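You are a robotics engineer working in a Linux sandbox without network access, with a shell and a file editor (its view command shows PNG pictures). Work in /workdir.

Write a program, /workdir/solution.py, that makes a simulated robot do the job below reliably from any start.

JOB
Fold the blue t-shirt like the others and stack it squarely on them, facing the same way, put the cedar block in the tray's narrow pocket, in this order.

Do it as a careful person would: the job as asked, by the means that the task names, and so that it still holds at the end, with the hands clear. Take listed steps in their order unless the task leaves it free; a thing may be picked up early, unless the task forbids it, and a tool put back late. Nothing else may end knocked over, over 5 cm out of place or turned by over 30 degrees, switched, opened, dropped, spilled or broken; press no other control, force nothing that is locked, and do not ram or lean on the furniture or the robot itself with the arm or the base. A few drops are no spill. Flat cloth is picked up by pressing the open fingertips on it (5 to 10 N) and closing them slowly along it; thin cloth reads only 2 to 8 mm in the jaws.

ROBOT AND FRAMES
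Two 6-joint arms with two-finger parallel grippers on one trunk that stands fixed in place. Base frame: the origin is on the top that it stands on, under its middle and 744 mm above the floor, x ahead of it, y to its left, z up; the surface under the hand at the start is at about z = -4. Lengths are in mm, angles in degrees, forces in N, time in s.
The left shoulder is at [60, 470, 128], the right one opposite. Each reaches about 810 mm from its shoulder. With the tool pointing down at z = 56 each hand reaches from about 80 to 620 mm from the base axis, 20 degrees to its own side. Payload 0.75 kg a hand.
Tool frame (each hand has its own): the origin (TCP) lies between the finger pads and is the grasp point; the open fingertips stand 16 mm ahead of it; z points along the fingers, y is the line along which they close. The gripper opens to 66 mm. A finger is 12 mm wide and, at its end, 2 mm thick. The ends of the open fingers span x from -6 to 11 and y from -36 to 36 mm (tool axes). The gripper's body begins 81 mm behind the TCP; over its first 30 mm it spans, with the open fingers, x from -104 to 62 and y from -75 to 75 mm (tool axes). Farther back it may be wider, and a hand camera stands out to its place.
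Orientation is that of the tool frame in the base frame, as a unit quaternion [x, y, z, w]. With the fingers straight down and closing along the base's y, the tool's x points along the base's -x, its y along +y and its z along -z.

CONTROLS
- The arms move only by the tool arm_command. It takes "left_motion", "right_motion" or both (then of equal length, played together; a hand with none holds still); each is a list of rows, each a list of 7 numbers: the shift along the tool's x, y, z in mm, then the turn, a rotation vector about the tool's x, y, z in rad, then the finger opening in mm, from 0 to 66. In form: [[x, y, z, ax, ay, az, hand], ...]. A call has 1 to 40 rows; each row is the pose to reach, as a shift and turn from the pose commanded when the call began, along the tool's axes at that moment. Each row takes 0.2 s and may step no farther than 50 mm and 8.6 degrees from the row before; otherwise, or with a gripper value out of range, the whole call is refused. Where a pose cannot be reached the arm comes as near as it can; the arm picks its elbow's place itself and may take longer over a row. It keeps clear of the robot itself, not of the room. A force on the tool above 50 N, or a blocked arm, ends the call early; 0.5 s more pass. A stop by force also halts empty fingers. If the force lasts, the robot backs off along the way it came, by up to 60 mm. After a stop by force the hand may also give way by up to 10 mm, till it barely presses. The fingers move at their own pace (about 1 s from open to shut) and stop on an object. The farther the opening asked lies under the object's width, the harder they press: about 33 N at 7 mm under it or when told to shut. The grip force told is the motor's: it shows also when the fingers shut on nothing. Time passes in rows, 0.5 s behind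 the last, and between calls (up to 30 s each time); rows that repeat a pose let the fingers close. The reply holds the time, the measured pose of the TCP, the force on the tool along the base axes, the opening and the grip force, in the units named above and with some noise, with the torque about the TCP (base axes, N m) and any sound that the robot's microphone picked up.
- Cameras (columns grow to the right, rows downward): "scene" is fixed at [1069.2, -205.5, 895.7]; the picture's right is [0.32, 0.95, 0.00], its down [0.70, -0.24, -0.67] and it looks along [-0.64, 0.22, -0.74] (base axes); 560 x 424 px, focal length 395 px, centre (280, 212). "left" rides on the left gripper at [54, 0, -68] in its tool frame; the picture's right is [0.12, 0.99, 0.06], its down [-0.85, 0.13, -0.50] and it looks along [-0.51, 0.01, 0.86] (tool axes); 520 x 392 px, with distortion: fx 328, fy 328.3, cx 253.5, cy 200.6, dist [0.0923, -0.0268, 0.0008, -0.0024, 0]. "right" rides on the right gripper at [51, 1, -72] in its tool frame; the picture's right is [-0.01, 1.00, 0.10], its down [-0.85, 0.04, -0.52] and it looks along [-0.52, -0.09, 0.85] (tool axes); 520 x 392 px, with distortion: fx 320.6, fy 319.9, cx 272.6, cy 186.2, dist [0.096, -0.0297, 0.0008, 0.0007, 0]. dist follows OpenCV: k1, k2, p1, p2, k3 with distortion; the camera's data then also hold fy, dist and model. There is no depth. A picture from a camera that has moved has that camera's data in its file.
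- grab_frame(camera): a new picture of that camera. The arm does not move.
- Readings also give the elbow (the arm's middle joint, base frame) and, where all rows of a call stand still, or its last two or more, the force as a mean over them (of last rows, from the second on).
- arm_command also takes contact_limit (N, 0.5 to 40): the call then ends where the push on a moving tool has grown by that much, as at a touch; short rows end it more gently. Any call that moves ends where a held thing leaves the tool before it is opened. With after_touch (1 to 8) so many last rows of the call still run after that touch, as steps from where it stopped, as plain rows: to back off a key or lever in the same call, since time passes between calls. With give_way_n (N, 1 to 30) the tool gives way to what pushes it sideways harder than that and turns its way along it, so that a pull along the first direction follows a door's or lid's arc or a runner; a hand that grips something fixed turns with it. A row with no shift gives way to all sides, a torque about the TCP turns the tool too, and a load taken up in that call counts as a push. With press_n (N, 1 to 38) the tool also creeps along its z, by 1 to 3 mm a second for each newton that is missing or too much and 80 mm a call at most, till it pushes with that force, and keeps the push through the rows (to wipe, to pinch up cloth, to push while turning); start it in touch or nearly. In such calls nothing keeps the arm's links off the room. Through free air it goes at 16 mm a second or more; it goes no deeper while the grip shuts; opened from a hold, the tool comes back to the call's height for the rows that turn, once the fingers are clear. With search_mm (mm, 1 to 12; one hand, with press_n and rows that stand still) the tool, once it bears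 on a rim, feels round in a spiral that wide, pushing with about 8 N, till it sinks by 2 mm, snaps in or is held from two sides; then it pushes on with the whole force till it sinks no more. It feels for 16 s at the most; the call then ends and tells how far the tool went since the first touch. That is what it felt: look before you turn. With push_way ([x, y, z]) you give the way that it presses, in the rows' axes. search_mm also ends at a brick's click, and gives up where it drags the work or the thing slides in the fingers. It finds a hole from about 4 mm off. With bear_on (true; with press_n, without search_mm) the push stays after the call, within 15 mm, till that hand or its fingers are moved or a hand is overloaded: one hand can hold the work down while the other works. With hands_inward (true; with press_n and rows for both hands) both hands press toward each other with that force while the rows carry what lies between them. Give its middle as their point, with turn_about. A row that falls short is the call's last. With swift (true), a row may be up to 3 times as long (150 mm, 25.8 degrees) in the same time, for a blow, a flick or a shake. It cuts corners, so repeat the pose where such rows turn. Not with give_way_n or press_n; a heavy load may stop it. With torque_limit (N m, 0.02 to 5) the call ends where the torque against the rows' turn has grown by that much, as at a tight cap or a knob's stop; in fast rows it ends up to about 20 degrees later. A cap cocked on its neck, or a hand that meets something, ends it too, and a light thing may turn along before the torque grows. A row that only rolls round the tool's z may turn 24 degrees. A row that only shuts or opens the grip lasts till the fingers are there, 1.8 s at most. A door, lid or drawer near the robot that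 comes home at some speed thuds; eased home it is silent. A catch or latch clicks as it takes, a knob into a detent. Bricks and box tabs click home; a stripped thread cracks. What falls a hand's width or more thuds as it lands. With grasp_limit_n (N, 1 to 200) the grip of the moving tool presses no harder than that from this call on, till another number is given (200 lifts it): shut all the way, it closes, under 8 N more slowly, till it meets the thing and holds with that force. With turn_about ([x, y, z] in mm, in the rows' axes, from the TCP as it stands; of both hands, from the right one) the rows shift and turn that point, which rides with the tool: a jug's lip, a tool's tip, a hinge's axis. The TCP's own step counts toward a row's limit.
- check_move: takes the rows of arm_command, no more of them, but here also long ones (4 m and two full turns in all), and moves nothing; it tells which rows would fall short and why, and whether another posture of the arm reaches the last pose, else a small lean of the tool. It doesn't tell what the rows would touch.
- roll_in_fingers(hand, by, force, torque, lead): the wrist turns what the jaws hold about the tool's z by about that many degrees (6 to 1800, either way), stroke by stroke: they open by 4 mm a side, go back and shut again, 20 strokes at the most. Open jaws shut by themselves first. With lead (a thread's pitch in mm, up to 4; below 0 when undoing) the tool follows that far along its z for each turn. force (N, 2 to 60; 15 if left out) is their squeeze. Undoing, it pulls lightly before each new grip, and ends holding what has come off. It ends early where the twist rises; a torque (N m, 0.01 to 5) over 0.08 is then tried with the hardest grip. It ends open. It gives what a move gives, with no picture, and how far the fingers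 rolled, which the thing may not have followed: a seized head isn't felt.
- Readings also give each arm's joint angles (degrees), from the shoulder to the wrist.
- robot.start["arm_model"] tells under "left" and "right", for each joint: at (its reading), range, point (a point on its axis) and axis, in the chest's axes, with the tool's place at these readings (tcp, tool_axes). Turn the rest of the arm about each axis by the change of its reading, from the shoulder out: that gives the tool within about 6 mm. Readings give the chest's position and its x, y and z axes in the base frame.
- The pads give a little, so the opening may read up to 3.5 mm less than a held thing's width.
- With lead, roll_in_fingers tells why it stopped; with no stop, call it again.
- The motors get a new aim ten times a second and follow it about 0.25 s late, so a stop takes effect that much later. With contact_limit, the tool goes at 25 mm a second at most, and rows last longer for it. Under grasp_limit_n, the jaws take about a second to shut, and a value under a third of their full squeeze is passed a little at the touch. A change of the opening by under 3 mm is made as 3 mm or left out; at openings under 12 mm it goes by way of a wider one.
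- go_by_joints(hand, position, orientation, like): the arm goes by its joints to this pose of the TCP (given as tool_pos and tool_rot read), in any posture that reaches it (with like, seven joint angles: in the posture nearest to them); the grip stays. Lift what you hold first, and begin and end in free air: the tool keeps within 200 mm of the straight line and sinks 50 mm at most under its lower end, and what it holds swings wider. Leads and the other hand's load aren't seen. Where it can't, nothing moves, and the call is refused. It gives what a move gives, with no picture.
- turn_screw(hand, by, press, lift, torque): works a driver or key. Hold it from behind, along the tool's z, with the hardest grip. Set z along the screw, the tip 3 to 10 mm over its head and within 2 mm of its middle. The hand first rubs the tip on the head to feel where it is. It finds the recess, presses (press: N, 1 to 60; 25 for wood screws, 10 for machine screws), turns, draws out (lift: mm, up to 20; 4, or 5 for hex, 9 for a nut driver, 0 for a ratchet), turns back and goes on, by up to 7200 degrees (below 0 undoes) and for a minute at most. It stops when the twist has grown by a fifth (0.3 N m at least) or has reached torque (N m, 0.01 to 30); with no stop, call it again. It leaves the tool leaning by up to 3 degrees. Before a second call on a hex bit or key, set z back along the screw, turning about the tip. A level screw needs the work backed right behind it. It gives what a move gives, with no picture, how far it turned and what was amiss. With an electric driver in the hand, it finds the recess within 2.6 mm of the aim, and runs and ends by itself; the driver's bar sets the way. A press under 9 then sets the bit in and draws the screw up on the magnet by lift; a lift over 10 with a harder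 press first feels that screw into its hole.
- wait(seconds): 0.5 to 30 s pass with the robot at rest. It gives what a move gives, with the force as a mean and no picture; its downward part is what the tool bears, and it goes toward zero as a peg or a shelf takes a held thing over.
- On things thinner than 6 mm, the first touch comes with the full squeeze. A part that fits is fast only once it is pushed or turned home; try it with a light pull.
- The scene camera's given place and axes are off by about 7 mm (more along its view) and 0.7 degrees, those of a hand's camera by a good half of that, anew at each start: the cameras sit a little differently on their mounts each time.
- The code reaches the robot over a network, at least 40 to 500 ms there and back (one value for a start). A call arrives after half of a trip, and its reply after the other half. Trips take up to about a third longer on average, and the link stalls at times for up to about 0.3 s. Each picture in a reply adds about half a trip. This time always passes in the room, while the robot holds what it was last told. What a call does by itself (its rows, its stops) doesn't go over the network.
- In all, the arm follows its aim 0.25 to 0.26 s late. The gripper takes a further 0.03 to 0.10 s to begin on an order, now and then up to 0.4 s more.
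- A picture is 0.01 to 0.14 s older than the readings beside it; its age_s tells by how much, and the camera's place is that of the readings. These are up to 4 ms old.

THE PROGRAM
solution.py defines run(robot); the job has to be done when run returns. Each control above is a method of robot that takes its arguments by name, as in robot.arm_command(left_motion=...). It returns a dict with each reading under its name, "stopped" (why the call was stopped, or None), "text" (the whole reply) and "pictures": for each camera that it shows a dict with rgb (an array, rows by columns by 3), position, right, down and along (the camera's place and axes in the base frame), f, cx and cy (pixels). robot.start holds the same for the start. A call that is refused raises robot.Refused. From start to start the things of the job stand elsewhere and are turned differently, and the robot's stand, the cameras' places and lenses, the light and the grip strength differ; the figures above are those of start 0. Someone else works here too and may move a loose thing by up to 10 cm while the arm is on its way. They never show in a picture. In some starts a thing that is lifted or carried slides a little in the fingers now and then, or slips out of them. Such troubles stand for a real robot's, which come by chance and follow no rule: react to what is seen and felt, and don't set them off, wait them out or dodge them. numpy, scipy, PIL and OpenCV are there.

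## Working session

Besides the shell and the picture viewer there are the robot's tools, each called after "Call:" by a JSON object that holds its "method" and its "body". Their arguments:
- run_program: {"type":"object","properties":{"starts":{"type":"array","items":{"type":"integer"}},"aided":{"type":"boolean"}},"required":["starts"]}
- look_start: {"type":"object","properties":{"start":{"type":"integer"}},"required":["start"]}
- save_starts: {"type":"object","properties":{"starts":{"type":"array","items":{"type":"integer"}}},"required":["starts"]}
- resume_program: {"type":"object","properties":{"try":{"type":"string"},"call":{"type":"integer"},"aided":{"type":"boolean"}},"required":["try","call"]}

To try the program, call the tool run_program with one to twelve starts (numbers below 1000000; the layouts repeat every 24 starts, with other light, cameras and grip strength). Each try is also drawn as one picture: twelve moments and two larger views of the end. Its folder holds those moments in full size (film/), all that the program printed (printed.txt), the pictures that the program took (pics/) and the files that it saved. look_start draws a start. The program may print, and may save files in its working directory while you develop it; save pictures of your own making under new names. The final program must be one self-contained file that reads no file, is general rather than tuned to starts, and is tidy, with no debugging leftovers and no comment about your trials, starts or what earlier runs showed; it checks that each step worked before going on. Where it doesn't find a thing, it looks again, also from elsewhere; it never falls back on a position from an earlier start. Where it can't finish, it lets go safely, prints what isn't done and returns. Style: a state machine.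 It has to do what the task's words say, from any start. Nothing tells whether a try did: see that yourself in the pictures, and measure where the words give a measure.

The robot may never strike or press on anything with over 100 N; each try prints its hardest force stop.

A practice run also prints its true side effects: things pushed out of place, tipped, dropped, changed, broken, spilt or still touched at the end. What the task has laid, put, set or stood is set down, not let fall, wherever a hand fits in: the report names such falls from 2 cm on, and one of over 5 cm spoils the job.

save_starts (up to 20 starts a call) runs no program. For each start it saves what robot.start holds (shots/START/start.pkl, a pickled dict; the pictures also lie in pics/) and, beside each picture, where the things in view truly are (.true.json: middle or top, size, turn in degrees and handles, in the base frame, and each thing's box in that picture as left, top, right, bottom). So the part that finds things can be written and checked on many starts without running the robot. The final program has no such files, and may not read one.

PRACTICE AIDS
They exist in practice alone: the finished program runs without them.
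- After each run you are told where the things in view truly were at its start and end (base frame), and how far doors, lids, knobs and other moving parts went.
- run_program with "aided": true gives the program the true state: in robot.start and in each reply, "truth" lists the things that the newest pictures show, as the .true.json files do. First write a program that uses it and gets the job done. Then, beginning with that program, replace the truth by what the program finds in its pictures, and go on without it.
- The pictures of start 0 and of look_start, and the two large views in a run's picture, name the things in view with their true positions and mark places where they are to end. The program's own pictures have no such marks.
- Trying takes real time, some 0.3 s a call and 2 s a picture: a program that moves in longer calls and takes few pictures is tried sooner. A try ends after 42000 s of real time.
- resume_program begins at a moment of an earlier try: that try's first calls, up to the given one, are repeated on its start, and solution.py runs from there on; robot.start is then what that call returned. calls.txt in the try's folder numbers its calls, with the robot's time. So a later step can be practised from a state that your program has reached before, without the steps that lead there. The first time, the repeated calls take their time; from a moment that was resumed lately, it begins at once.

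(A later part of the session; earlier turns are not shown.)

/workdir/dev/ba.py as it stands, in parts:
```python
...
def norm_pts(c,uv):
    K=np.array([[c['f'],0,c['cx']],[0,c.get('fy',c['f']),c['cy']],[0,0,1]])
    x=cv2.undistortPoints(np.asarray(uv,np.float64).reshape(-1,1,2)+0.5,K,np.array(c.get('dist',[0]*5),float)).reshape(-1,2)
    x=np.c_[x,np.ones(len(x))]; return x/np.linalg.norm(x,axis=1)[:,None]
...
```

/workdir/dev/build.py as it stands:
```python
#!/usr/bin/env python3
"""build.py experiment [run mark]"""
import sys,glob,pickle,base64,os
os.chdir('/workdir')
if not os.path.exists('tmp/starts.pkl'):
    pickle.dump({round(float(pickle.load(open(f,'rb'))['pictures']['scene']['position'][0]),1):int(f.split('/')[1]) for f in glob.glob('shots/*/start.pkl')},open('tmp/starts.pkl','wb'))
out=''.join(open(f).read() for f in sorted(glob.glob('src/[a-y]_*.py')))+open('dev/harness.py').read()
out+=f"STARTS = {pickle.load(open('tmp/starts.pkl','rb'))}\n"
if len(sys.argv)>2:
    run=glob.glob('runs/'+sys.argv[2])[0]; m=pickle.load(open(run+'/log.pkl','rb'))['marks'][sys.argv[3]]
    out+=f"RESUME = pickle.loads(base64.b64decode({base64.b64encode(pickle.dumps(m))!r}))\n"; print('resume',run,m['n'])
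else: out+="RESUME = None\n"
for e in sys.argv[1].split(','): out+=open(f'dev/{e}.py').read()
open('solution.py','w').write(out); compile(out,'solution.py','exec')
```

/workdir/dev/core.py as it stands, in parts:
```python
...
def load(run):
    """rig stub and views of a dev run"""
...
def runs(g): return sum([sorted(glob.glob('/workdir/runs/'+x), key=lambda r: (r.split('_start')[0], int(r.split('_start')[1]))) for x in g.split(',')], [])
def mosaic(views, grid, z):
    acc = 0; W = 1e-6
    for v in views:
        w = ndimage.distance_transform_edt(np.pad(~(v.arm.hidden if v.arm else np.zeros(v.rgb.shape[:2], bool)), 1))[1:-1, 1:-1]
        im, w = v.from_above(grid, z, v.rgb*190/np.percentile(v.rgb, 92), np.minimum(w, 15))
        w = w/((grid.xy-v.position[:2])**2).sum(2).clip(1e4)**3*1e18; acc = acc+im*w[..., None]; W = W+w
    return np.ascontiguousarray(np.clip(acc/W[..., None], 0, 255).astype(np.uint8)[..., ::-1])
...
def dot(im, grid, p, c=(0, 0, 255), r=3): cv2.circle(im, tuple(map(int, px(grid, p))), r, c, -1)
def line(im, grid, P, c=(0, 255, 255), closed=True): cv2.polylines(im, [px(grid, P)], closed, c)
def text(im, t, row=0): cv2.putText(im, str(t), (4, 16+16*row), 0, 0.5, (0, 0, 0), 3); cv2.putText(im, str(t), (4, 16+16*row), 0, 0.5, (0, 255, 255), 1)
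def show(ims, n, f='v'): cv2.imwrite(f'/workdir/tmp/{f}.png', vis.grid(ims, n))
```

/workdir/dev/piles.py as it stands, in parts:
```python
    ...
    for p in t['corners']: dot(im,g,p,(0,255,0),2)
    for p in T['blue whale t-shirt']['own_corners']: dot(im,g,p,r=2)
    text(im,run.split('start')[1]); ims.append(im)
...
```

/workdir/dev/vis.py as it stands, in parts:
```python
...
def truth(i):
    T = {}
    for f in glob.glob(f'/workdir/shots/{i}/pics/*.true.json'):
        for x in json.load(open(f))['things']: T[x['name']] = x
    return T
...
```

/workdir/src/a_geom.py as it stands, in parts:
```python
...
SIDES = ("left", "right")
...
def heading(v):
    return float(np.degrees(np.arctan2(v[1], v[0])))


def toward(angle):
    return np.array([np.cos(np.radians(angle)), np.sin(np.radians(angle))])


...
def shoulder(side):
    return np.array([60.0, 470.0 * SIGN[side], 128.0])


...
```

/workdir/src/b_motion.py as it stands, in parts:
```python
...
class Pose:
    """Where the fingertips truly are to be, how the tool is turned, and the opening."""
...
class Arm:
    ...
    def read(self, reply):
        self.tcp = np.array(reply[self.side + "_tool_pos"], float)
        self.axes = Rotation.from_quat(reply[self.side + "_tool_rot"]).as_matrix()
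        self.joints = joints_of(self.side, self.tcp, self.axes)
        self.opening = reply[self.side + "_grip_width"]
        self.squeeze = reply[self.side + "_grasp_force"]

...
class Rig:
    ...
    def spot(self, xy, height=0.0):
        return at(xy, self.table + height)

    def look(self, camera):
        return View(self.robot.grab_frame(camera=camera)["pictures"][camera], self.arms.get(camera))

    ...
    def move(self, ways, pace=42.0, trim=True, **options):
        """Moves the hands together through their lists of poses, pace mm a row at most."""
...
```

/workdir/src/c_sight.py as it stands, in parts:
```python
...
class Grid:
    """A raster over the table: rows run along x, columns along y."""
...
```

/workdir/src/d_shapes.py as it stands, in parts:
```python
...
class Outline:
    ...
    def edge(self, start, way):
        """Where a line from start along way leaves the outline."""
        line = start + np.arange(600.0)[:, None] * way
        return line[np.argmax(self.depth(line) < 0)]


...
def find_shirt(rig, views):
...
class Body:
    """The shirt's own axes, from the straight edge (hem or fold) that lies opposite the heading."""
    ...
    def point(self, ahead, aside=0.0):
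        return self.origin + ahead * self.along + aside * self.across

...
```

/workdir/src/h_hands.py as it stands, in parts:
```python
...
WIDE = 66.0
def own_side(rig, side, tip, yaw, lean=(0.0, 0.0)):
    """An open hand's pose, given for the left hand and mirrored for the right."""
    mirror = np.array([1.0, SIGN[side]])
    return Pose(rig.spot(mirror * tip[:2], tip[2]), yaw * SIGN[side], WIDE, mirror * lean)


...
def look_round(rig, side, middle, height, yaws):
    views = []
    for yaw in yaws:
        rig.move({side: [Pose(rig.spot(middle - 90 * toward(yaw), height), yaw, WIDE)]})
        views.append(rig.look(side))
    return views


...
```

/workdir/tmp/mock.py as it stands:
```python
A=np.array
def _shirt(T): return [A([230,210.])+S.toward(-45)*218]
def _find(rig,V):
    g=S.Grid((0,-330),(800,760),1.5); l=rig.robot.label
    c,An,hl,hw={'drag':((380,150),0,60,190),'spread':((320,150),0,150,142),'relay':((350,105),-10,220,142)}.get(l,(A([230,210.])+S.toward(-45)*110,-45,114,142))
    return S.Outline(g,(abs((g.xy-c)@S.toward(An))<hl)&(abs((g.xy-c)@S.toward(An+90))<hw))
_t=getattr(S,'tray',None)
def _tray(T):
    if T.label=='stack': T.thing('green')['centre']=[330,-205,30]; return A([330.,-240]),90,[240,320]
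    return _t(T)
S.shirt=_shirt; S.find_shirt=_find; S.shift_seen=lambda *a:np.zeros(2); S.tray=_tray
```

View /workdir/tmp/v.png

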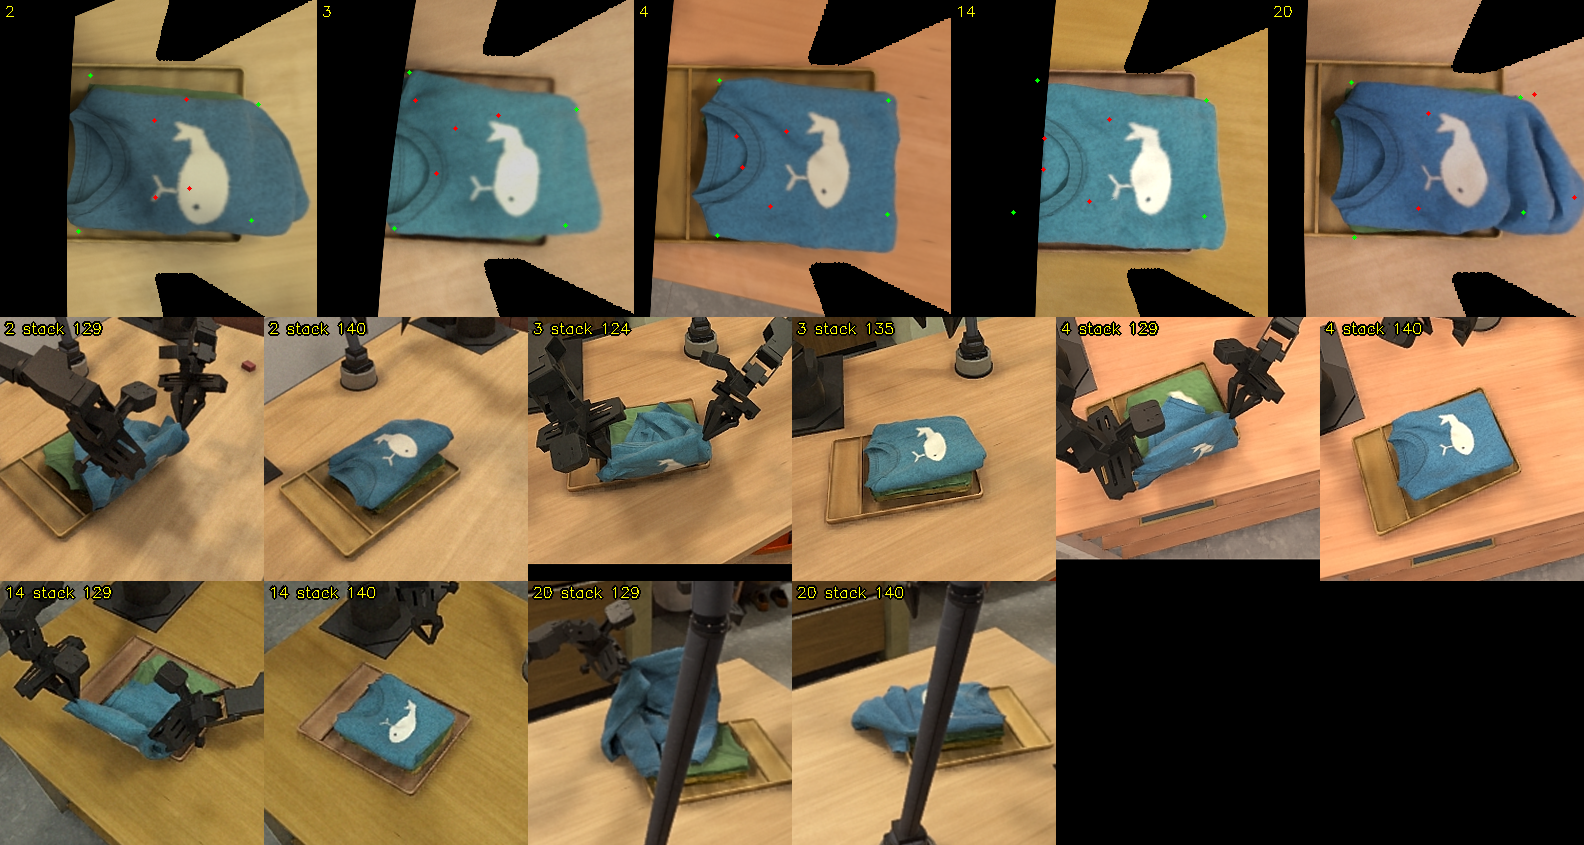

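```bash
cd /workdir && cat > tmp/t3.py <<'E'
import sys; sys.path.insert(0,'dev')
from core import *
ims=[]
for run in runs('016*t2,016*t3,016*t4,016*t14,016*t20'):
    rig,V,L=load(run)
    W=[v for v in V if v.label=='halve' and v.arm][-4:]
    t=W[-1].truth['blue whale t-shirt']; o=find_shirt(rig,W); B=Body(o,-45)
    loc=lambda p: np.array([(np.array(p[:2])-B.origin)@B.along,(np.array(p[:2])-B.origin)@B.across]).round()
    P=[c[3] for c in L['calls'] if 'press_n' in c[2]][-1]
    for a in rig.arms.values(): a.read(P)
    print(run[-7:],'hem',loc(t['own_corners'][0]),loc(t['own_corners'][1]),'neck',loc(t['neck']),'L',loc(rig.left.tip),'R',loc(rig.right.tip),'edge',[loc(o.edge(B.point(100,v),B.along))[0] for v in (-110,-87,-52,0,52,87,110)])
    c=B.point(120); g=Grid(c-190,c+190,1.2); im=mosaic(W,g,rig.table+6); line(im,g,np.array(t['own_corners'][:2])); dot(im,g,rig.right.tip); dot(im,g,rig.left.tip); ims.append(im)
for run in runs('016*t2,016*t3,016*t4,016*t14,016*t20'):
    rig,V,L=load(run); v=[v for v in V if v.label=='stack' and v.camera=='right'][3]; ims.append(cv2.resize(v.rgb[:,64:456,::-1].astype(np.uint8),(317,317)))
for run in runs('016*t1,016*t7,016*t14,016*t21,016*t4'):
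    rig,V,L=load(run); W=[v for v in V if v.label=='drag' and v.arm]; o=find_shirt(rig,W[:3]); c=np.array(W[0].truth['blue whale t-shirt']['own_corners'][2][:2]); g=Grid(c-79,c+79,.5); im=mosaic(W[3:4],g,rig.table+4); line(im,g,o.rim); dot(im,g,c)
    rig.left.read([c[3] for c in L['calls'] if 'press_n' in c[2]][0]); dot(im,g,rig.left.tip,(0,255,0)); ims.append(im)
show(ims,5)
E
python3 tmp/t3.py | sed 's/np.float64//g'
```

```text
_start2 hem [210. 146.] [ 177. -129.] neck [231.   5.] L [ 21. -81.] R [205. -77.] edge [(188.0), (200.0), (221.0), (221.0), (232.0), (218.0), (208.0)]
_start3 hem [167. 150.] [ 177. -128.] neck [215.   1.] L [ 18. -78.] R [196. -81.] edge [(200.0), (206.0), (233.0), (225.0), (236.0), (218.0), (210.0)]
_start4 hem [158. 161.] [ 178. -128.] neck [227.   1.] L [ 23. -82.] R [195. -77.] edge [(198.0), (210.0), (231.0), (225.0), (235.0), (216.0), (202.0)]
start14 hem [199. 156.] [ 173. -152.] neck [216.   5.] L [ 23. -81.] R [189. -77.] edge [(192.0), (198.0), (217.0), (219.0), (222.0), (211.0), (206.0)]
start20 hem [187. 170.] [ 194. -140.] neck [222.   5.] L [ 25. -82.] R [196. -77.] edge [(200.0), (207.0), (229.0), (225.0), (231.0), (214.0), (205.0)]
```

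View /workdir/tmp/v.png

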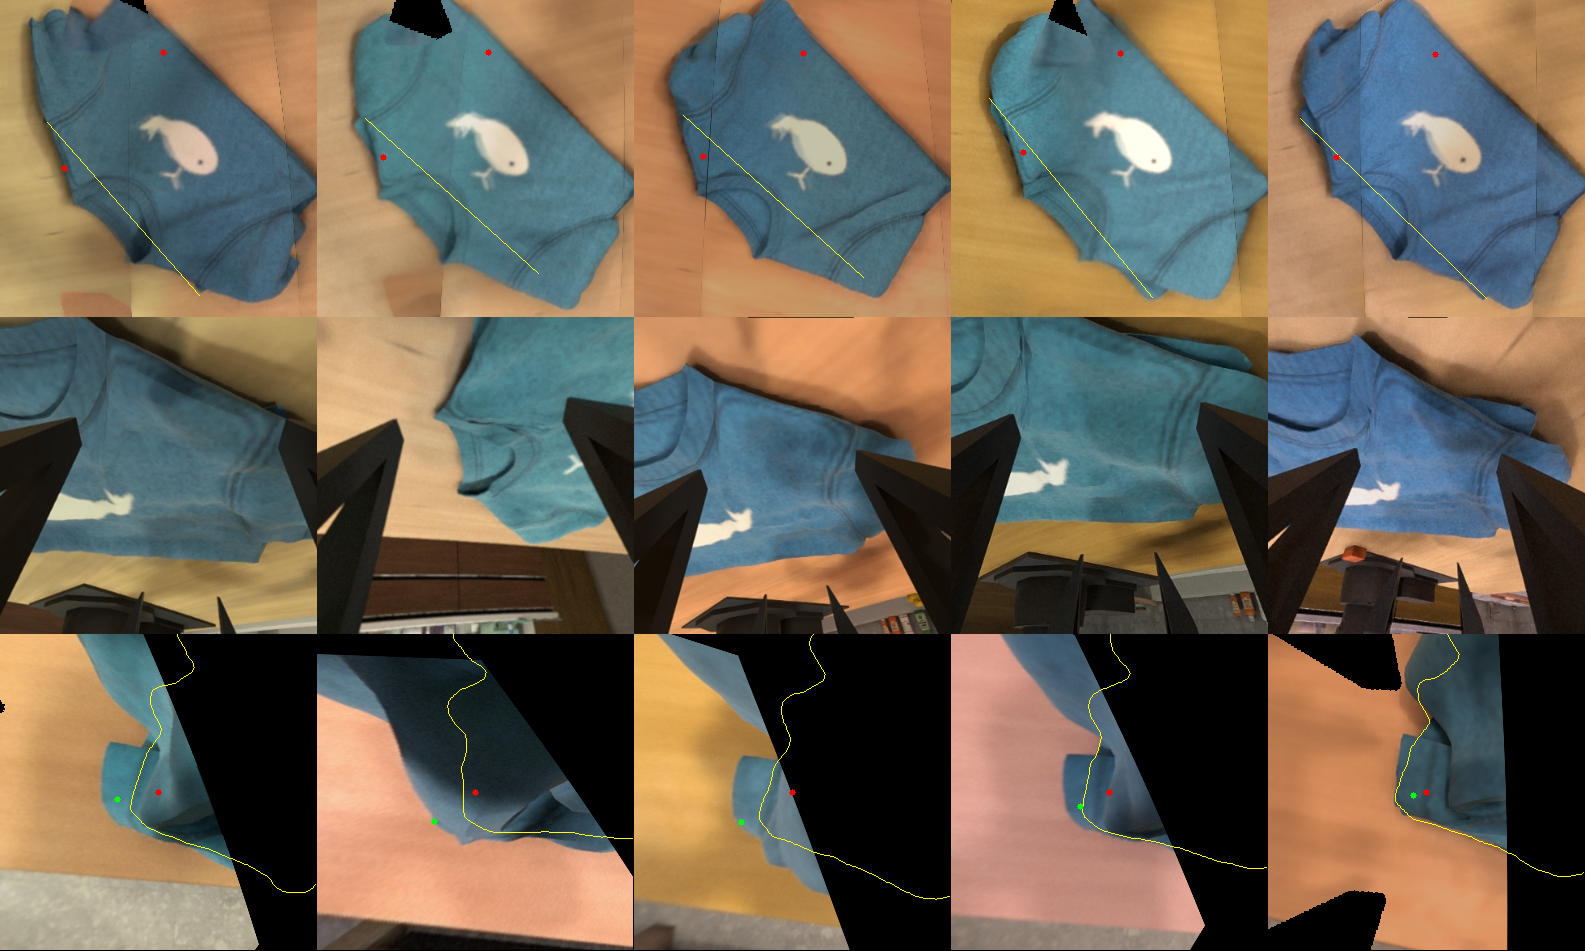

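```bash
cd /workdir && cat > dev/x6.py <<'E'
SCAN_POSES = [((250, 400, 350), 0, (0, 0)), ((430, 400, 350), 0, (15, 0)), ((380, 420, 350), 90, (0, 0)), ((380, 230, 350), 90, (0, 0))]
ALL = {}
def keep(T): ALL.update({t['name']: t for t in T.truth})
def scan(rig, T):
    ALL.update({t['name']: t for t in T.start['truth']})
    for p in SCAN_POSES:
        rig.move({h: [own_side(rig, h, *p)] for h in SIDES})
        for h in SIDES: rig.look(h); keep(T)
def tray(rig, T):
    look_round(rig, 'right', np.array(ALL['folded green t-shirt']['centre'][:2])-[30, 0], 300, (-80, 0, 90))
def block(rig, T):
    c = np.array(ALL['cedar block']['centre'][:2]); A = heading(c-shoulder('left')[:2])
    for yaw in (A+70, A, A-70):
        rig.move({'left': [Pose(rig.spot(c-20*toward(yaw), 130), yaw, WIDE)]}); rig.look('left')
STEPS = [gauge, scan, tray, block]
E
python3 dev/build.py steps,x6 && python3 dev/fake.py 4 5 23| uniq | head -30
```

```text
4
5
23
```

Call:
{"method": "run_program", "body": {"starts": [24,29,30,32,33,34,35,36,39,40,42,47], "aided": true}}

```text
start 24: the program ran to its end; ended at 78 s after 69 calls; force stops 0; side effects: none; picture: runs/017_start24/film.png
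truly, at the start (base frame, mm): blue whale t-shirt middle [613.0, 427.0, 26.0], its own corners (two of the hem, then the upper outer ends) [[581.0, 417.0, 4.0], [606.0, 409.0, -3.0], [667.0, 338.0, -3.0], [591.0, 528.0, -3.0]], the middle of its top edge [658.0, 442.0, -3.0], 21% lying open; cedar block middle [403.0, 456.0, 7.0], turned -170.0 degrees; tray's narrow pocket top [443.0, -392.0, 1.0], turned 113.0 degrees
truly, at the end (base frame, mm): blue whale t-shirt middle [613.0, 427.0, 26.0], its own corners (two of the hem, then the upper outer ends) [[581.0, 417.0, 4.0], [606.0, 409.0, -3.0], [667.0, 338.0, -3.0], [591.0, 528.0, -3.0]], the middle of its top edge [658.0, 442.0, -3.0], 21% lying open; cedar block middle [403.0, 456.0, 7.0], turned -170.0 degrees; tray's narrow pocket top [443.0, -392.0, 1.0], turned 113.0 degrees; folded green t-shirt middle [608.0, -343.0, 30.0]; folded yellow t-shirt middle [590.0, -328.0, 10.0]; bamboo wardrobe tray middle [557.0, -343.0, 4.0], turned 113.0 degrees

start 29: the program ran to its end; ended at 91 s after 69 calls; force stops 0; side effects: none; picture: runs/017_start29/film.png
truly, at the start (base frame, mm): blue whale t-shirt middle [446.0, 331.0, 29.0], its own corners (two of the hem, then the upper outer ends) [[418.0, 311.0, 7.0], [445.0, 312.0, 0.0], [525.0, 263.0, 0.0], [394.0, 420.0, 0.0]], the middle of its top edge [484.0, 359.0, 0.0], 21% lying open; cedar block middle [347.0, 244.0, 9.0], turned -105.0 degrees; tray's narrow pocket top [310.0, -286.0, 3.0], turned 52.0 degrees; folded green t-shirt middle [423.0, -377.0, 33.0]; folded yellow t-shirt middle [426.0, -376.0, 13.0]; bamboo wardrobe tray middle [402.0, -358.0, 6.0], turned 52.0 degrees
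truly, at the end (base frame, mm): blue whale t-shirt middle [446.0, 331.0, 29.0], its own corners (two of the hem, then the upper outer ends) [[418.0, 311.0, 7.0], [445.0, 312.0, 0.0], [525.0, 263.0, 0.0], [394.0, 420.0, 0.0]], the middle of its top edge [484.0, 359.0, 0.0], 21% lying open; cedar block middle [347.0, 244.0, 9.0], turned -105.0 degrees; tray's narrow pocket top [310.0, -286.0, 3.0], turned 52.0 degrees; folded green t-shirt middle [423.0, -377.0, 33.0]; folded yellow t-shirt middle [426.0, -376.0, 13.0]; bamboo wardrobe tray middle [402.0, -358.0, 6.0], turned 52.0 degrees

start 30: the program ran to its end; ended at 80 s after 69 calls; force stops 0; side effects: none; picture: runs/017_start30/film.png
truly, at the start (base frame, mm): blue whale t-shirt middle [384.0, 557.0, 27.0], its own corners (two of the hem, then the upper outer ends) [[360.0, 533.0, 5.0], [386.0, 538.0, -2.0], [474.0, 505.0, -2.0], [316.0, 635.0, -2.0]], the middle of its top edge [416.0, 591.0, -1.0], 21% lying open; cedar block middle [208.0, 496.0, 7.0], turned -57.0 degrees; tray's narrow pocket top [372.0, -263.0, 2.0], turned 106.0 degrees; bamboo wardrobe tray middle [499.0, -227.0, 5.0], turned 106.0 degrees; folded green t-shirt middle [533.0, -218.0, 32.0]; folded yellow t-shirt middle [534.0, -215.0, 12.0]
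truly, at the end (base frame, mm): blue whale t-shirt middle [384.0, 557.0, 27.0], its own corners (two of the hem, then the upper outer ends) [[360.0, 533.0, 5.0], [386.0, 538.0, -2.0], [474.0, 505.0, -2.0], [316.0, 635.0, -2.0]], the middle of its top edge [416.0, 591.0, -1.0], 21% lying open; cedar block middle [208.0, 496.0, 7.0], turned -57.0 degrees; tray's narrow pocket top [372.0, -263.0, 2.0], turned 106.0 degrees; folded green t-shirt middle [533.0, -218.0, 32.0]; folded yellow t-shirt middle [534.0, -215.0, 12.0]; bamboo wardrobe tray middle [499.0, -227.0, 5.0], turned 106.0 degrees

start 32: the program ran to its end; ended at 84 s after 69 calls; force stops 0; side effects: none; picture: runs/017_start32/film.png
truly, at the start (base frame, mm): blue whale t-shirt middle [427.0, 372.0, 25.0], its own corners (two of the hem, then the upper outer ends) [[393.0, 370.0, 3.0], [416.0, 356.0, -4.0], [457.0, 272.0, -4.0], [430.0, 475.0, -4.0]], the middle of its top edge [474.0, 375.0, -4.0], 21% lying open; cedar block middle [335.0, 411.0, 5.0], turned -22.0 degrees; tray's narrow pocket top [336.0, -322.0, 0.0], turned 80.0 degrees
truly, at the end (base frame, mm): blue whale t-shirt middle [427.0, 372.0, 25.0], its own corners (two of the hem, then the upper outer ends) [[393.0, 370.0, 3.0], [416.0, 356.0, -4.0], [457.0, 272.0, -4.0], [430.0, 475.0, -4.0]], the middle of its top edge [474.0, 375.0, -4.0], 21% lying open; cedar block middle [335.0, 411.0, 5.0], turned -22.0 degrees; tray's narrow pocket top [336.0, -322.0, 0.0], turned 80.0 degrees; folded green t-shirt middle [495.0, -352.0, 29.0]; folded yellow t-shirt middle [498.0, -350.0, 9.0]; bamboo wardrobe tray middle [462.0, -345.0, 3.0], turned 80.0 degrees

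start 33: the program ran to its end; ended at 80 s after 69 calls; force stops 0; side effects: none; picture: runs/017_start33/film.png
truly, at the start (base frame, mm): blue whale t-shirt middle [418.0, 425.0, 23.0], its own corners (two of the hem, then the upper outer ends) [[387.0, 411.0, 1.0], [413.0, 406.0, -6.0], [482.0, 343.0, -6.0], [384.0, 522.0, -6.0]], the middle of its top edge [460.0, 445.0, -6.0], 22% lying open; cedar block middle [249.0, 303.0, 5.0], turned 10.0 degrees; tray's narrow pocket top [234.0, -342.0, -2.0], turned 92.0 degrees; folded green t-shirt middle [399.0, -339.0, 27.0]; folded yellow t-shirt middle [401.0, -336.0, 8.0]; bamboo wardrobe tray middle [364.0, -339.0, 1.0], turned 92.0 degrees
truly, at the end (base frame, mm): blue whale t-shirt middle [418.0, 425.0, 23.0], its own corners (two of the hem, then the upper outer ends) [[387.0, 411.0, 1.0], [413.0, 406.0, -6.0], [482.0, 343.0, -6.0], [384.0, 522.0, -6.0]], the middle of its top edge [460.0, 445.0, -6.0], 22% lying open; cedar block middle [249.0, 303.0, 5.0], turned 10.0 degrees; tray's narrow pocket top [234.0, -342.0, -2.0], turned 92.0 degrees; folded green t-shirt middle [399.0, -339.0, 27.0]; folded yellow t-shirt middle [401.0, -336.0, 8.0]; bamboo wardrobe tray middle [364.0, -339.0, 1.0], turned 92.0 degrees

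start 34: the program ran to its end; ended at 78 s after 69 calls; force stops 0; side effects: none; picture: runs/017_start34/film.png
truly, at the start (base frame, mm): blue whale t-shirt middle [275.0, 383.0, 21.0], its own corners (two of the hem, then the upper outer ends) [[243.0, 374.0, -2.0], [268.0, 365.0, -9.0], [327.0, 292.0, -9.0], [256.0, 484.0, -8.0]], the middle of its top edge [320.0, 396.0, -8.0], 21% lying open; cedar block middle [118.0, 346.0, 1.0], turned 148.0 degrees; tray's narrow pocket top [310.0, -428.0, -5.0], turned 113.0 degrees; folded green t-shirt middle [453.0, -367.0, 25.0]; bamboo wardrobe tray middle [422.0, -379.0, -2.0], turned 113.0 degrees; folded yellow t-shirt middle [454.0, -364.0, 5.0]
truly, at the end (base frame, mm): blue whale t-shirt middle [275.0, 383.0, 21.0], its own corners (two of the hem, then the upper outer ends) [[243.0, 374.0, -2.0], [268.0, 365.0, -9.0], [327.0, 292.0, -9.0], [256.0, 484.0, -8.0]], the middle of its top edge [320.0, 396.0, -8.0], 21% lying open; cedar block middle [118.0, 346.0, 1.0], turned 148.0 degrees; tray's narrow pocket top [310.0, -428.0, -5.0], turned 113.0 degrees; folded green t-shirt middle [453.0, -367.0, 25.0]; folded yellow t-shirt middle [454.0, -364.0, 5.0]; bamboo wardrobe tray middle [422.0, -379.0, -2.0], turned 113.0 degrees

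start 35: the program ran to its end; ended at 103 s after 69 calls; force stops 0; side effects: none; picture: runs/017_start35/film.png
truly, at the start (base frame, mm): blue whale t-shirt middle [621.0, 252.0, 22.0], its own corners (two of the hem, then the upper outer ends) [[588.0, 245.0, 0.0], [613.0, 235.0, -7.0], [668.0, 159.0, -7.0], [607.0, 355.0, -6.0]], the middle of its top edge [667.0, 264.0, -6.0], 21% lying open; cedar block middle [421.0, 310.0, 4.0], turned 159.0 degrees; tray's narrow pocket top [263.0, -390.0, -3.0], turned 59.0 degrees
truly, at the end (base frame, mm): blue whale t-shirt middle [621.0, 252.0, 22.0], its own corners (two of the hem, then the upper outer ends) [[588.0, 245.0, 0.0], [613.0, 235.0, -7.0], [668.0, 159.0, -7.0], [607.0, 355.0, -6.0]], the middle of its top edge [667.0, 264.0, -6.0], 21% lying open; cedar block middle [421.0, 310.0, 4.0], turned 159.0 degrees; tray's narrow pocket top [263.0, -390.0, -3.0], turned 59.0 degrees; folded green t-shirt middle [407.0, -478.0, 27.0]; folded yellow t-shirt middle [411.0, -477.0, 7.0]; bamboo wardrobe tray middle [377.0, -459.0, 0.0], turned 59.0 degrees

start 36: the program ran to its end; ended at 93 s after 69 calls; force stops 0; side effects: none; picture: runs/017_start36/film.png
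truly, at the start (base frame, mm): blue whale t-shirt middle [566.0, 341.0, 21.0], its own corners (two of the hem, then the upper outer ends) [[533.0, 333.0, -1.0], [558.0, 324.0, -8.0], [616.0, 250.0, -8.0], [548.0, 443.0, -8.0]], the middle of its top edge [611.0, 354.0, -7.0], 21% lying open; cedar block middle [349.0, 348.0, 2.0], turned 131.0 degrees; tray's narrow pocket top [457.0, -387.0, -4.0], turned 89.0 degrees; bamboo wardrobe tray middle [575.0, -388.0, -2.0], turned 89.0 degrees; folded green t-shirt middle [607.0, -389.0, 25.0]; folded yellow t-shirt middle [609.0, -387.0, 5.0]
truly, at the end (base frame, mm): blue whale t-shirt middle [566.0, 341.0, 21.0], its own corners (two of the hem, then the upper outer ends) [[533.0, 333.0, -1.0], [558.0, 324.0, -8.0], [616.0, 250.0, -8.0], [548.0, 443.0, -8.0]], the middle of its top edge [611.0, 354.0, -7.0], 21% lying open; cedar block middle [349.0, 348.0, 2.0], turned 131.0 degrees; tray's narrow pocket top [457.0, -387.0, -4.0], turned 89.0 degrees; folded green t-shirt middle [607.0, -389.0, 25.0]; folded yellow t-shirt middle [609.0, -387.0, 5.0]; bamboo wardrobe tray middle [575.0, -388.0, -2.0], turned 89.0 degrees

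start 39: the program ran to its end; ended at 112 s after 69 calls; force stops 0; side effects: none; picture: runs/017_start39/film.png
truly, at the start (base frame, mm): blue whale t-shirt middle [495.0, 348.0, 29.0], its own corners (two of the hem, then the upper outer ends) [[470.0, 326.0, 7.0], [496.0, 328.0, 0.0], [580.0, 287.0, -1.0], [435.0, 432.0, 0.0]], the middle of its top edge [530.0, 379.0, 0.0], 21% lying open; cedar block middle [354.0, 332.0, 9.0], turned -40.0 degrees; tray's narrow pocket top [338.0, -435.0, 3.0], turned 87.0 degrees; folded green t-shirt middle [497.0, -443.0, 33.0]; bamboo wardrobe tray middle [463.0, -441.0, 6.0], turned 87.0 degrees; folded yellow t-shirt middle [499.0, -441.0, 13.0]
truly, at the end (base frame, mm): blue whale t-shirt middle [495.0, 348.0, 29.0], its own corners (two of the hem, then the upper outer ends) [[470.0, 326.0, 7.0], [496.0, 328.0, 0.0], [580.0, 287.0, -1.0], [435.0, 432.0, 0.0]], the middle of its top edge [530.0, 379.0, 0.0], 21% lying open; cedar block middle [354.0, 332.0, 9.0], turned -40.0 degrees; tray's narrow pocket top [338.0, -435.0, 3.0], turned 87.0 degrees; folded green t-shirt middle [497.0, -443.0, 33.0]; folded yellow t-shirt middle [499.0, -441.0, 13.0]; bamboo wardrobe tray middle [463.0, -441.0, 6.0], turned 87.0 degrees

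start 40: the program ran to its end; ended at 82 s after 69 calls; force stops 0; side effects: none; picture: runs/017_start40/film.png
truly, at the start (base frame, mm): blue whale t-shirt middle [300.0, 407.0, 28.0], its own corners (two of the hem, then the upper outer ends) [[268.0, 399.0, 6.0], [292.0, 390.0, -1.0], [349.0, 315.0, -1.0], [285.0, 509.0, 0.0]], the middle of its top edge [346.0, 419.0, 0.0], 21% lying open; cedar block middle [257.0, 307.0, 8.0], turned 170.0 degrees; tray's narrow pocket top [273.0, -365.0, 3.0], turned 94.0 degrees; folded green t-shirt middle [437.0, -355.0, 33.0]; folded yellow t-shirt middle [439.0, -353.0, 13.0]; bamboo wardrobe tray middle [402.0, -356.0, 6.0], turned 94.0 degrees
truly, at the end (base frame, mm): blue whale t-shirt middle [300.0, 407.0, 28.0], its own corners (two of the hem, then the upper outer ends) [[268.0, 399.0, 6.0], [292.0, 390.0, -1.0], [349.0, 315.0, -1.0], [285.0, 509.0, 0.0]], the middle of its top edge [346.0, 419.0, 0.0], 21% lying open; cedar block middle [257.0, 307.0, 8.0], turned 170.0 degrees; tray's narrow pocket top [273.0, -365.0, 3.0], turned 94.0 degrees; folded green t-shirt middle [437.0, -355.0, 33.0]; folded yellow t-shirt middle [439.0, -353.0, 13.0]; bamboo wardrobe tray middle [402.0, -356.0, 6.0], turned 94.0 degrees

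start 42: the program ran to its end; ended at 94 s after 69 calls; force stops 0; side effects: none; picture: runs/017_start42/film.png
truly, at the start (base frame, mm): blue whale t-shirt middle [504.0, 247.0, 21.0], its own corners (two of the hem, then the upper outer ends) [[471.0, 252.0, -1.0], [490.0, 234.0, -8.0], [513.0, 143.0, -8.0], [529.0, 347.0, -8.0]], the middle of its top edge [551.0, 241.0, -8.0], 22% lying open; cedar block middle [290.0, 323.0, 1.0], turned -166.0 degrees; tray's narrow pocket top [230.0, -559.0, -5.0], turned 107.0 degrees
truly, at the end (base frame, mm): blue whale t-shirt middle [504.0, 247.0, 21.0], its own corners (two of the hem, then the upper outer ends) [[471.0, 252.0, -1.0], [490.0, 234.0, -8.0], [513.0, 143.0, -8.0], [529.0, 347.0, -8.0]], the middle of its top edge [551.0, 241.0, -8.0], 22% lying open; cedar block middle [290.0, 323.0, 1.0], turned -166.0 degrees; tray's narrow pocket top [230.0, -559.0, -5.0], turned 107.0 degrees; folded green t-shirt middle [369.0, -520.0, 25.0]; folded yellow t-shirt middle [370.0, -517.0, 5.0]; bamboo wardrobe tray middle [341.0, -526.0, -2.0], turned 107.0 degrees

start 47: the program ran to its end; ended at 85 s after 69 calls; force stops 0; side effects: none; picture: runs/017_start47/film.png
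truly, at the start (base frame, mm): blue whale t-shirt middle [274.0, 418.0, 22.0], its own corners (two of the hem, then the upper outer ends) [[241.0, 410.0, 0.0], [266.0, 401.0, -7.0], [323.0, 327.0, -7.0], [258.0, 521.0, -6.0]], the middle of its top edge [320.0, 431.0, -6.0], 21% lying open; cedar block middle [162.0, 358.0, 3.0], turned 141.0 degrees; tray's narrow pocket top [286.0, -444.0, -3.0], turned 122.0 degrees; folded green t-shirt middle [426.0, -358.0, 27.0]; bamboo wardrobe tray middle [396.0, -376.0, 0.0], turned 122.0 degrees; folded yellow t-shirt middle [427.0, -355.0, 7.0]
truly, at the end (base frame, mm): blue whale t-shirt middle [274.0, 418.0, 22.0], its own corners (two of the hem, then the upper outer ends) [[241.0, 410.0, 0.0], [266.0, 401.0, -7.0], [323.0, 327.0, -7.0], [258.0, 521.0, -6.0]], the middle of its top edge [320.0, 431.0, -6.0], 21% lying open; cedar block middle [162.0, 358.0, 3.0], turned 141.0 degrees; tray's narrow pocket top [286.0, -444.0, -3.0], turned 122.0 degrees; folded green t-shirt middle [426.0, -358.0, 27.0]; folded yellow t-shirt middle [427.0, -355.0, 7.0]; bamboo wardrobe tray middle [396.0, -376.0, 0.0], turned 122.0 degrees
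```

```bash
cd /workdir; cat > tmp/t4.py <<'E'
import sys; sys.path.insert(0,'dev')
from core import *
ims=[]
for run in runs('017*'):
    rig,V,L=load(run)
    W=[v for v in V if v.label=='scan' and v.camera=='left']+[v for v in V if v.label=='tray'][1:]+[v for v in V if v.label=='block'][:2]
    for v in W:
        im=cv2.resize(v.rgb[...,::-1].astype(np.uint8),None,fx=.39,fy=.39,interpolation=cv2.INTER_AREA)[:115]; ims.append(np.ascontiguousarray(im))
    text(ims[-8],run[-2:])
show(ims,8)
E
python3 tmp/t4.py; grep -h "^cal" runs/017*/dev.txt | cut -c1-45
```

```text
cal 0.33719586811283403 -3.0850455751595067 [
cal 0.3399502138171865 -0.717375177902555 [ 0
cal 0.25763730497076565 -3.951110819754993 [ 
cal 0.38090132288473616 -4.6211256807807874 [
cal 0.6038117102728998 -4.049158819287186 [ 0
cal 0.36732109679216973 -9.124268357829465 [-
cal 0.2592620701396714 -7.310096116129624 [-0
cal 0.2763641803684872 -7.970627081662203 [-0
cal 0.24610798811671877 -1.2117796348195382 [
cal 0.37530358395388747 -1.3750195889074655 [
cal 0.3266416783248475 -8.275889212782324 [-0
cal 0.3494404904704676 -8.929804528576287 [-0
```

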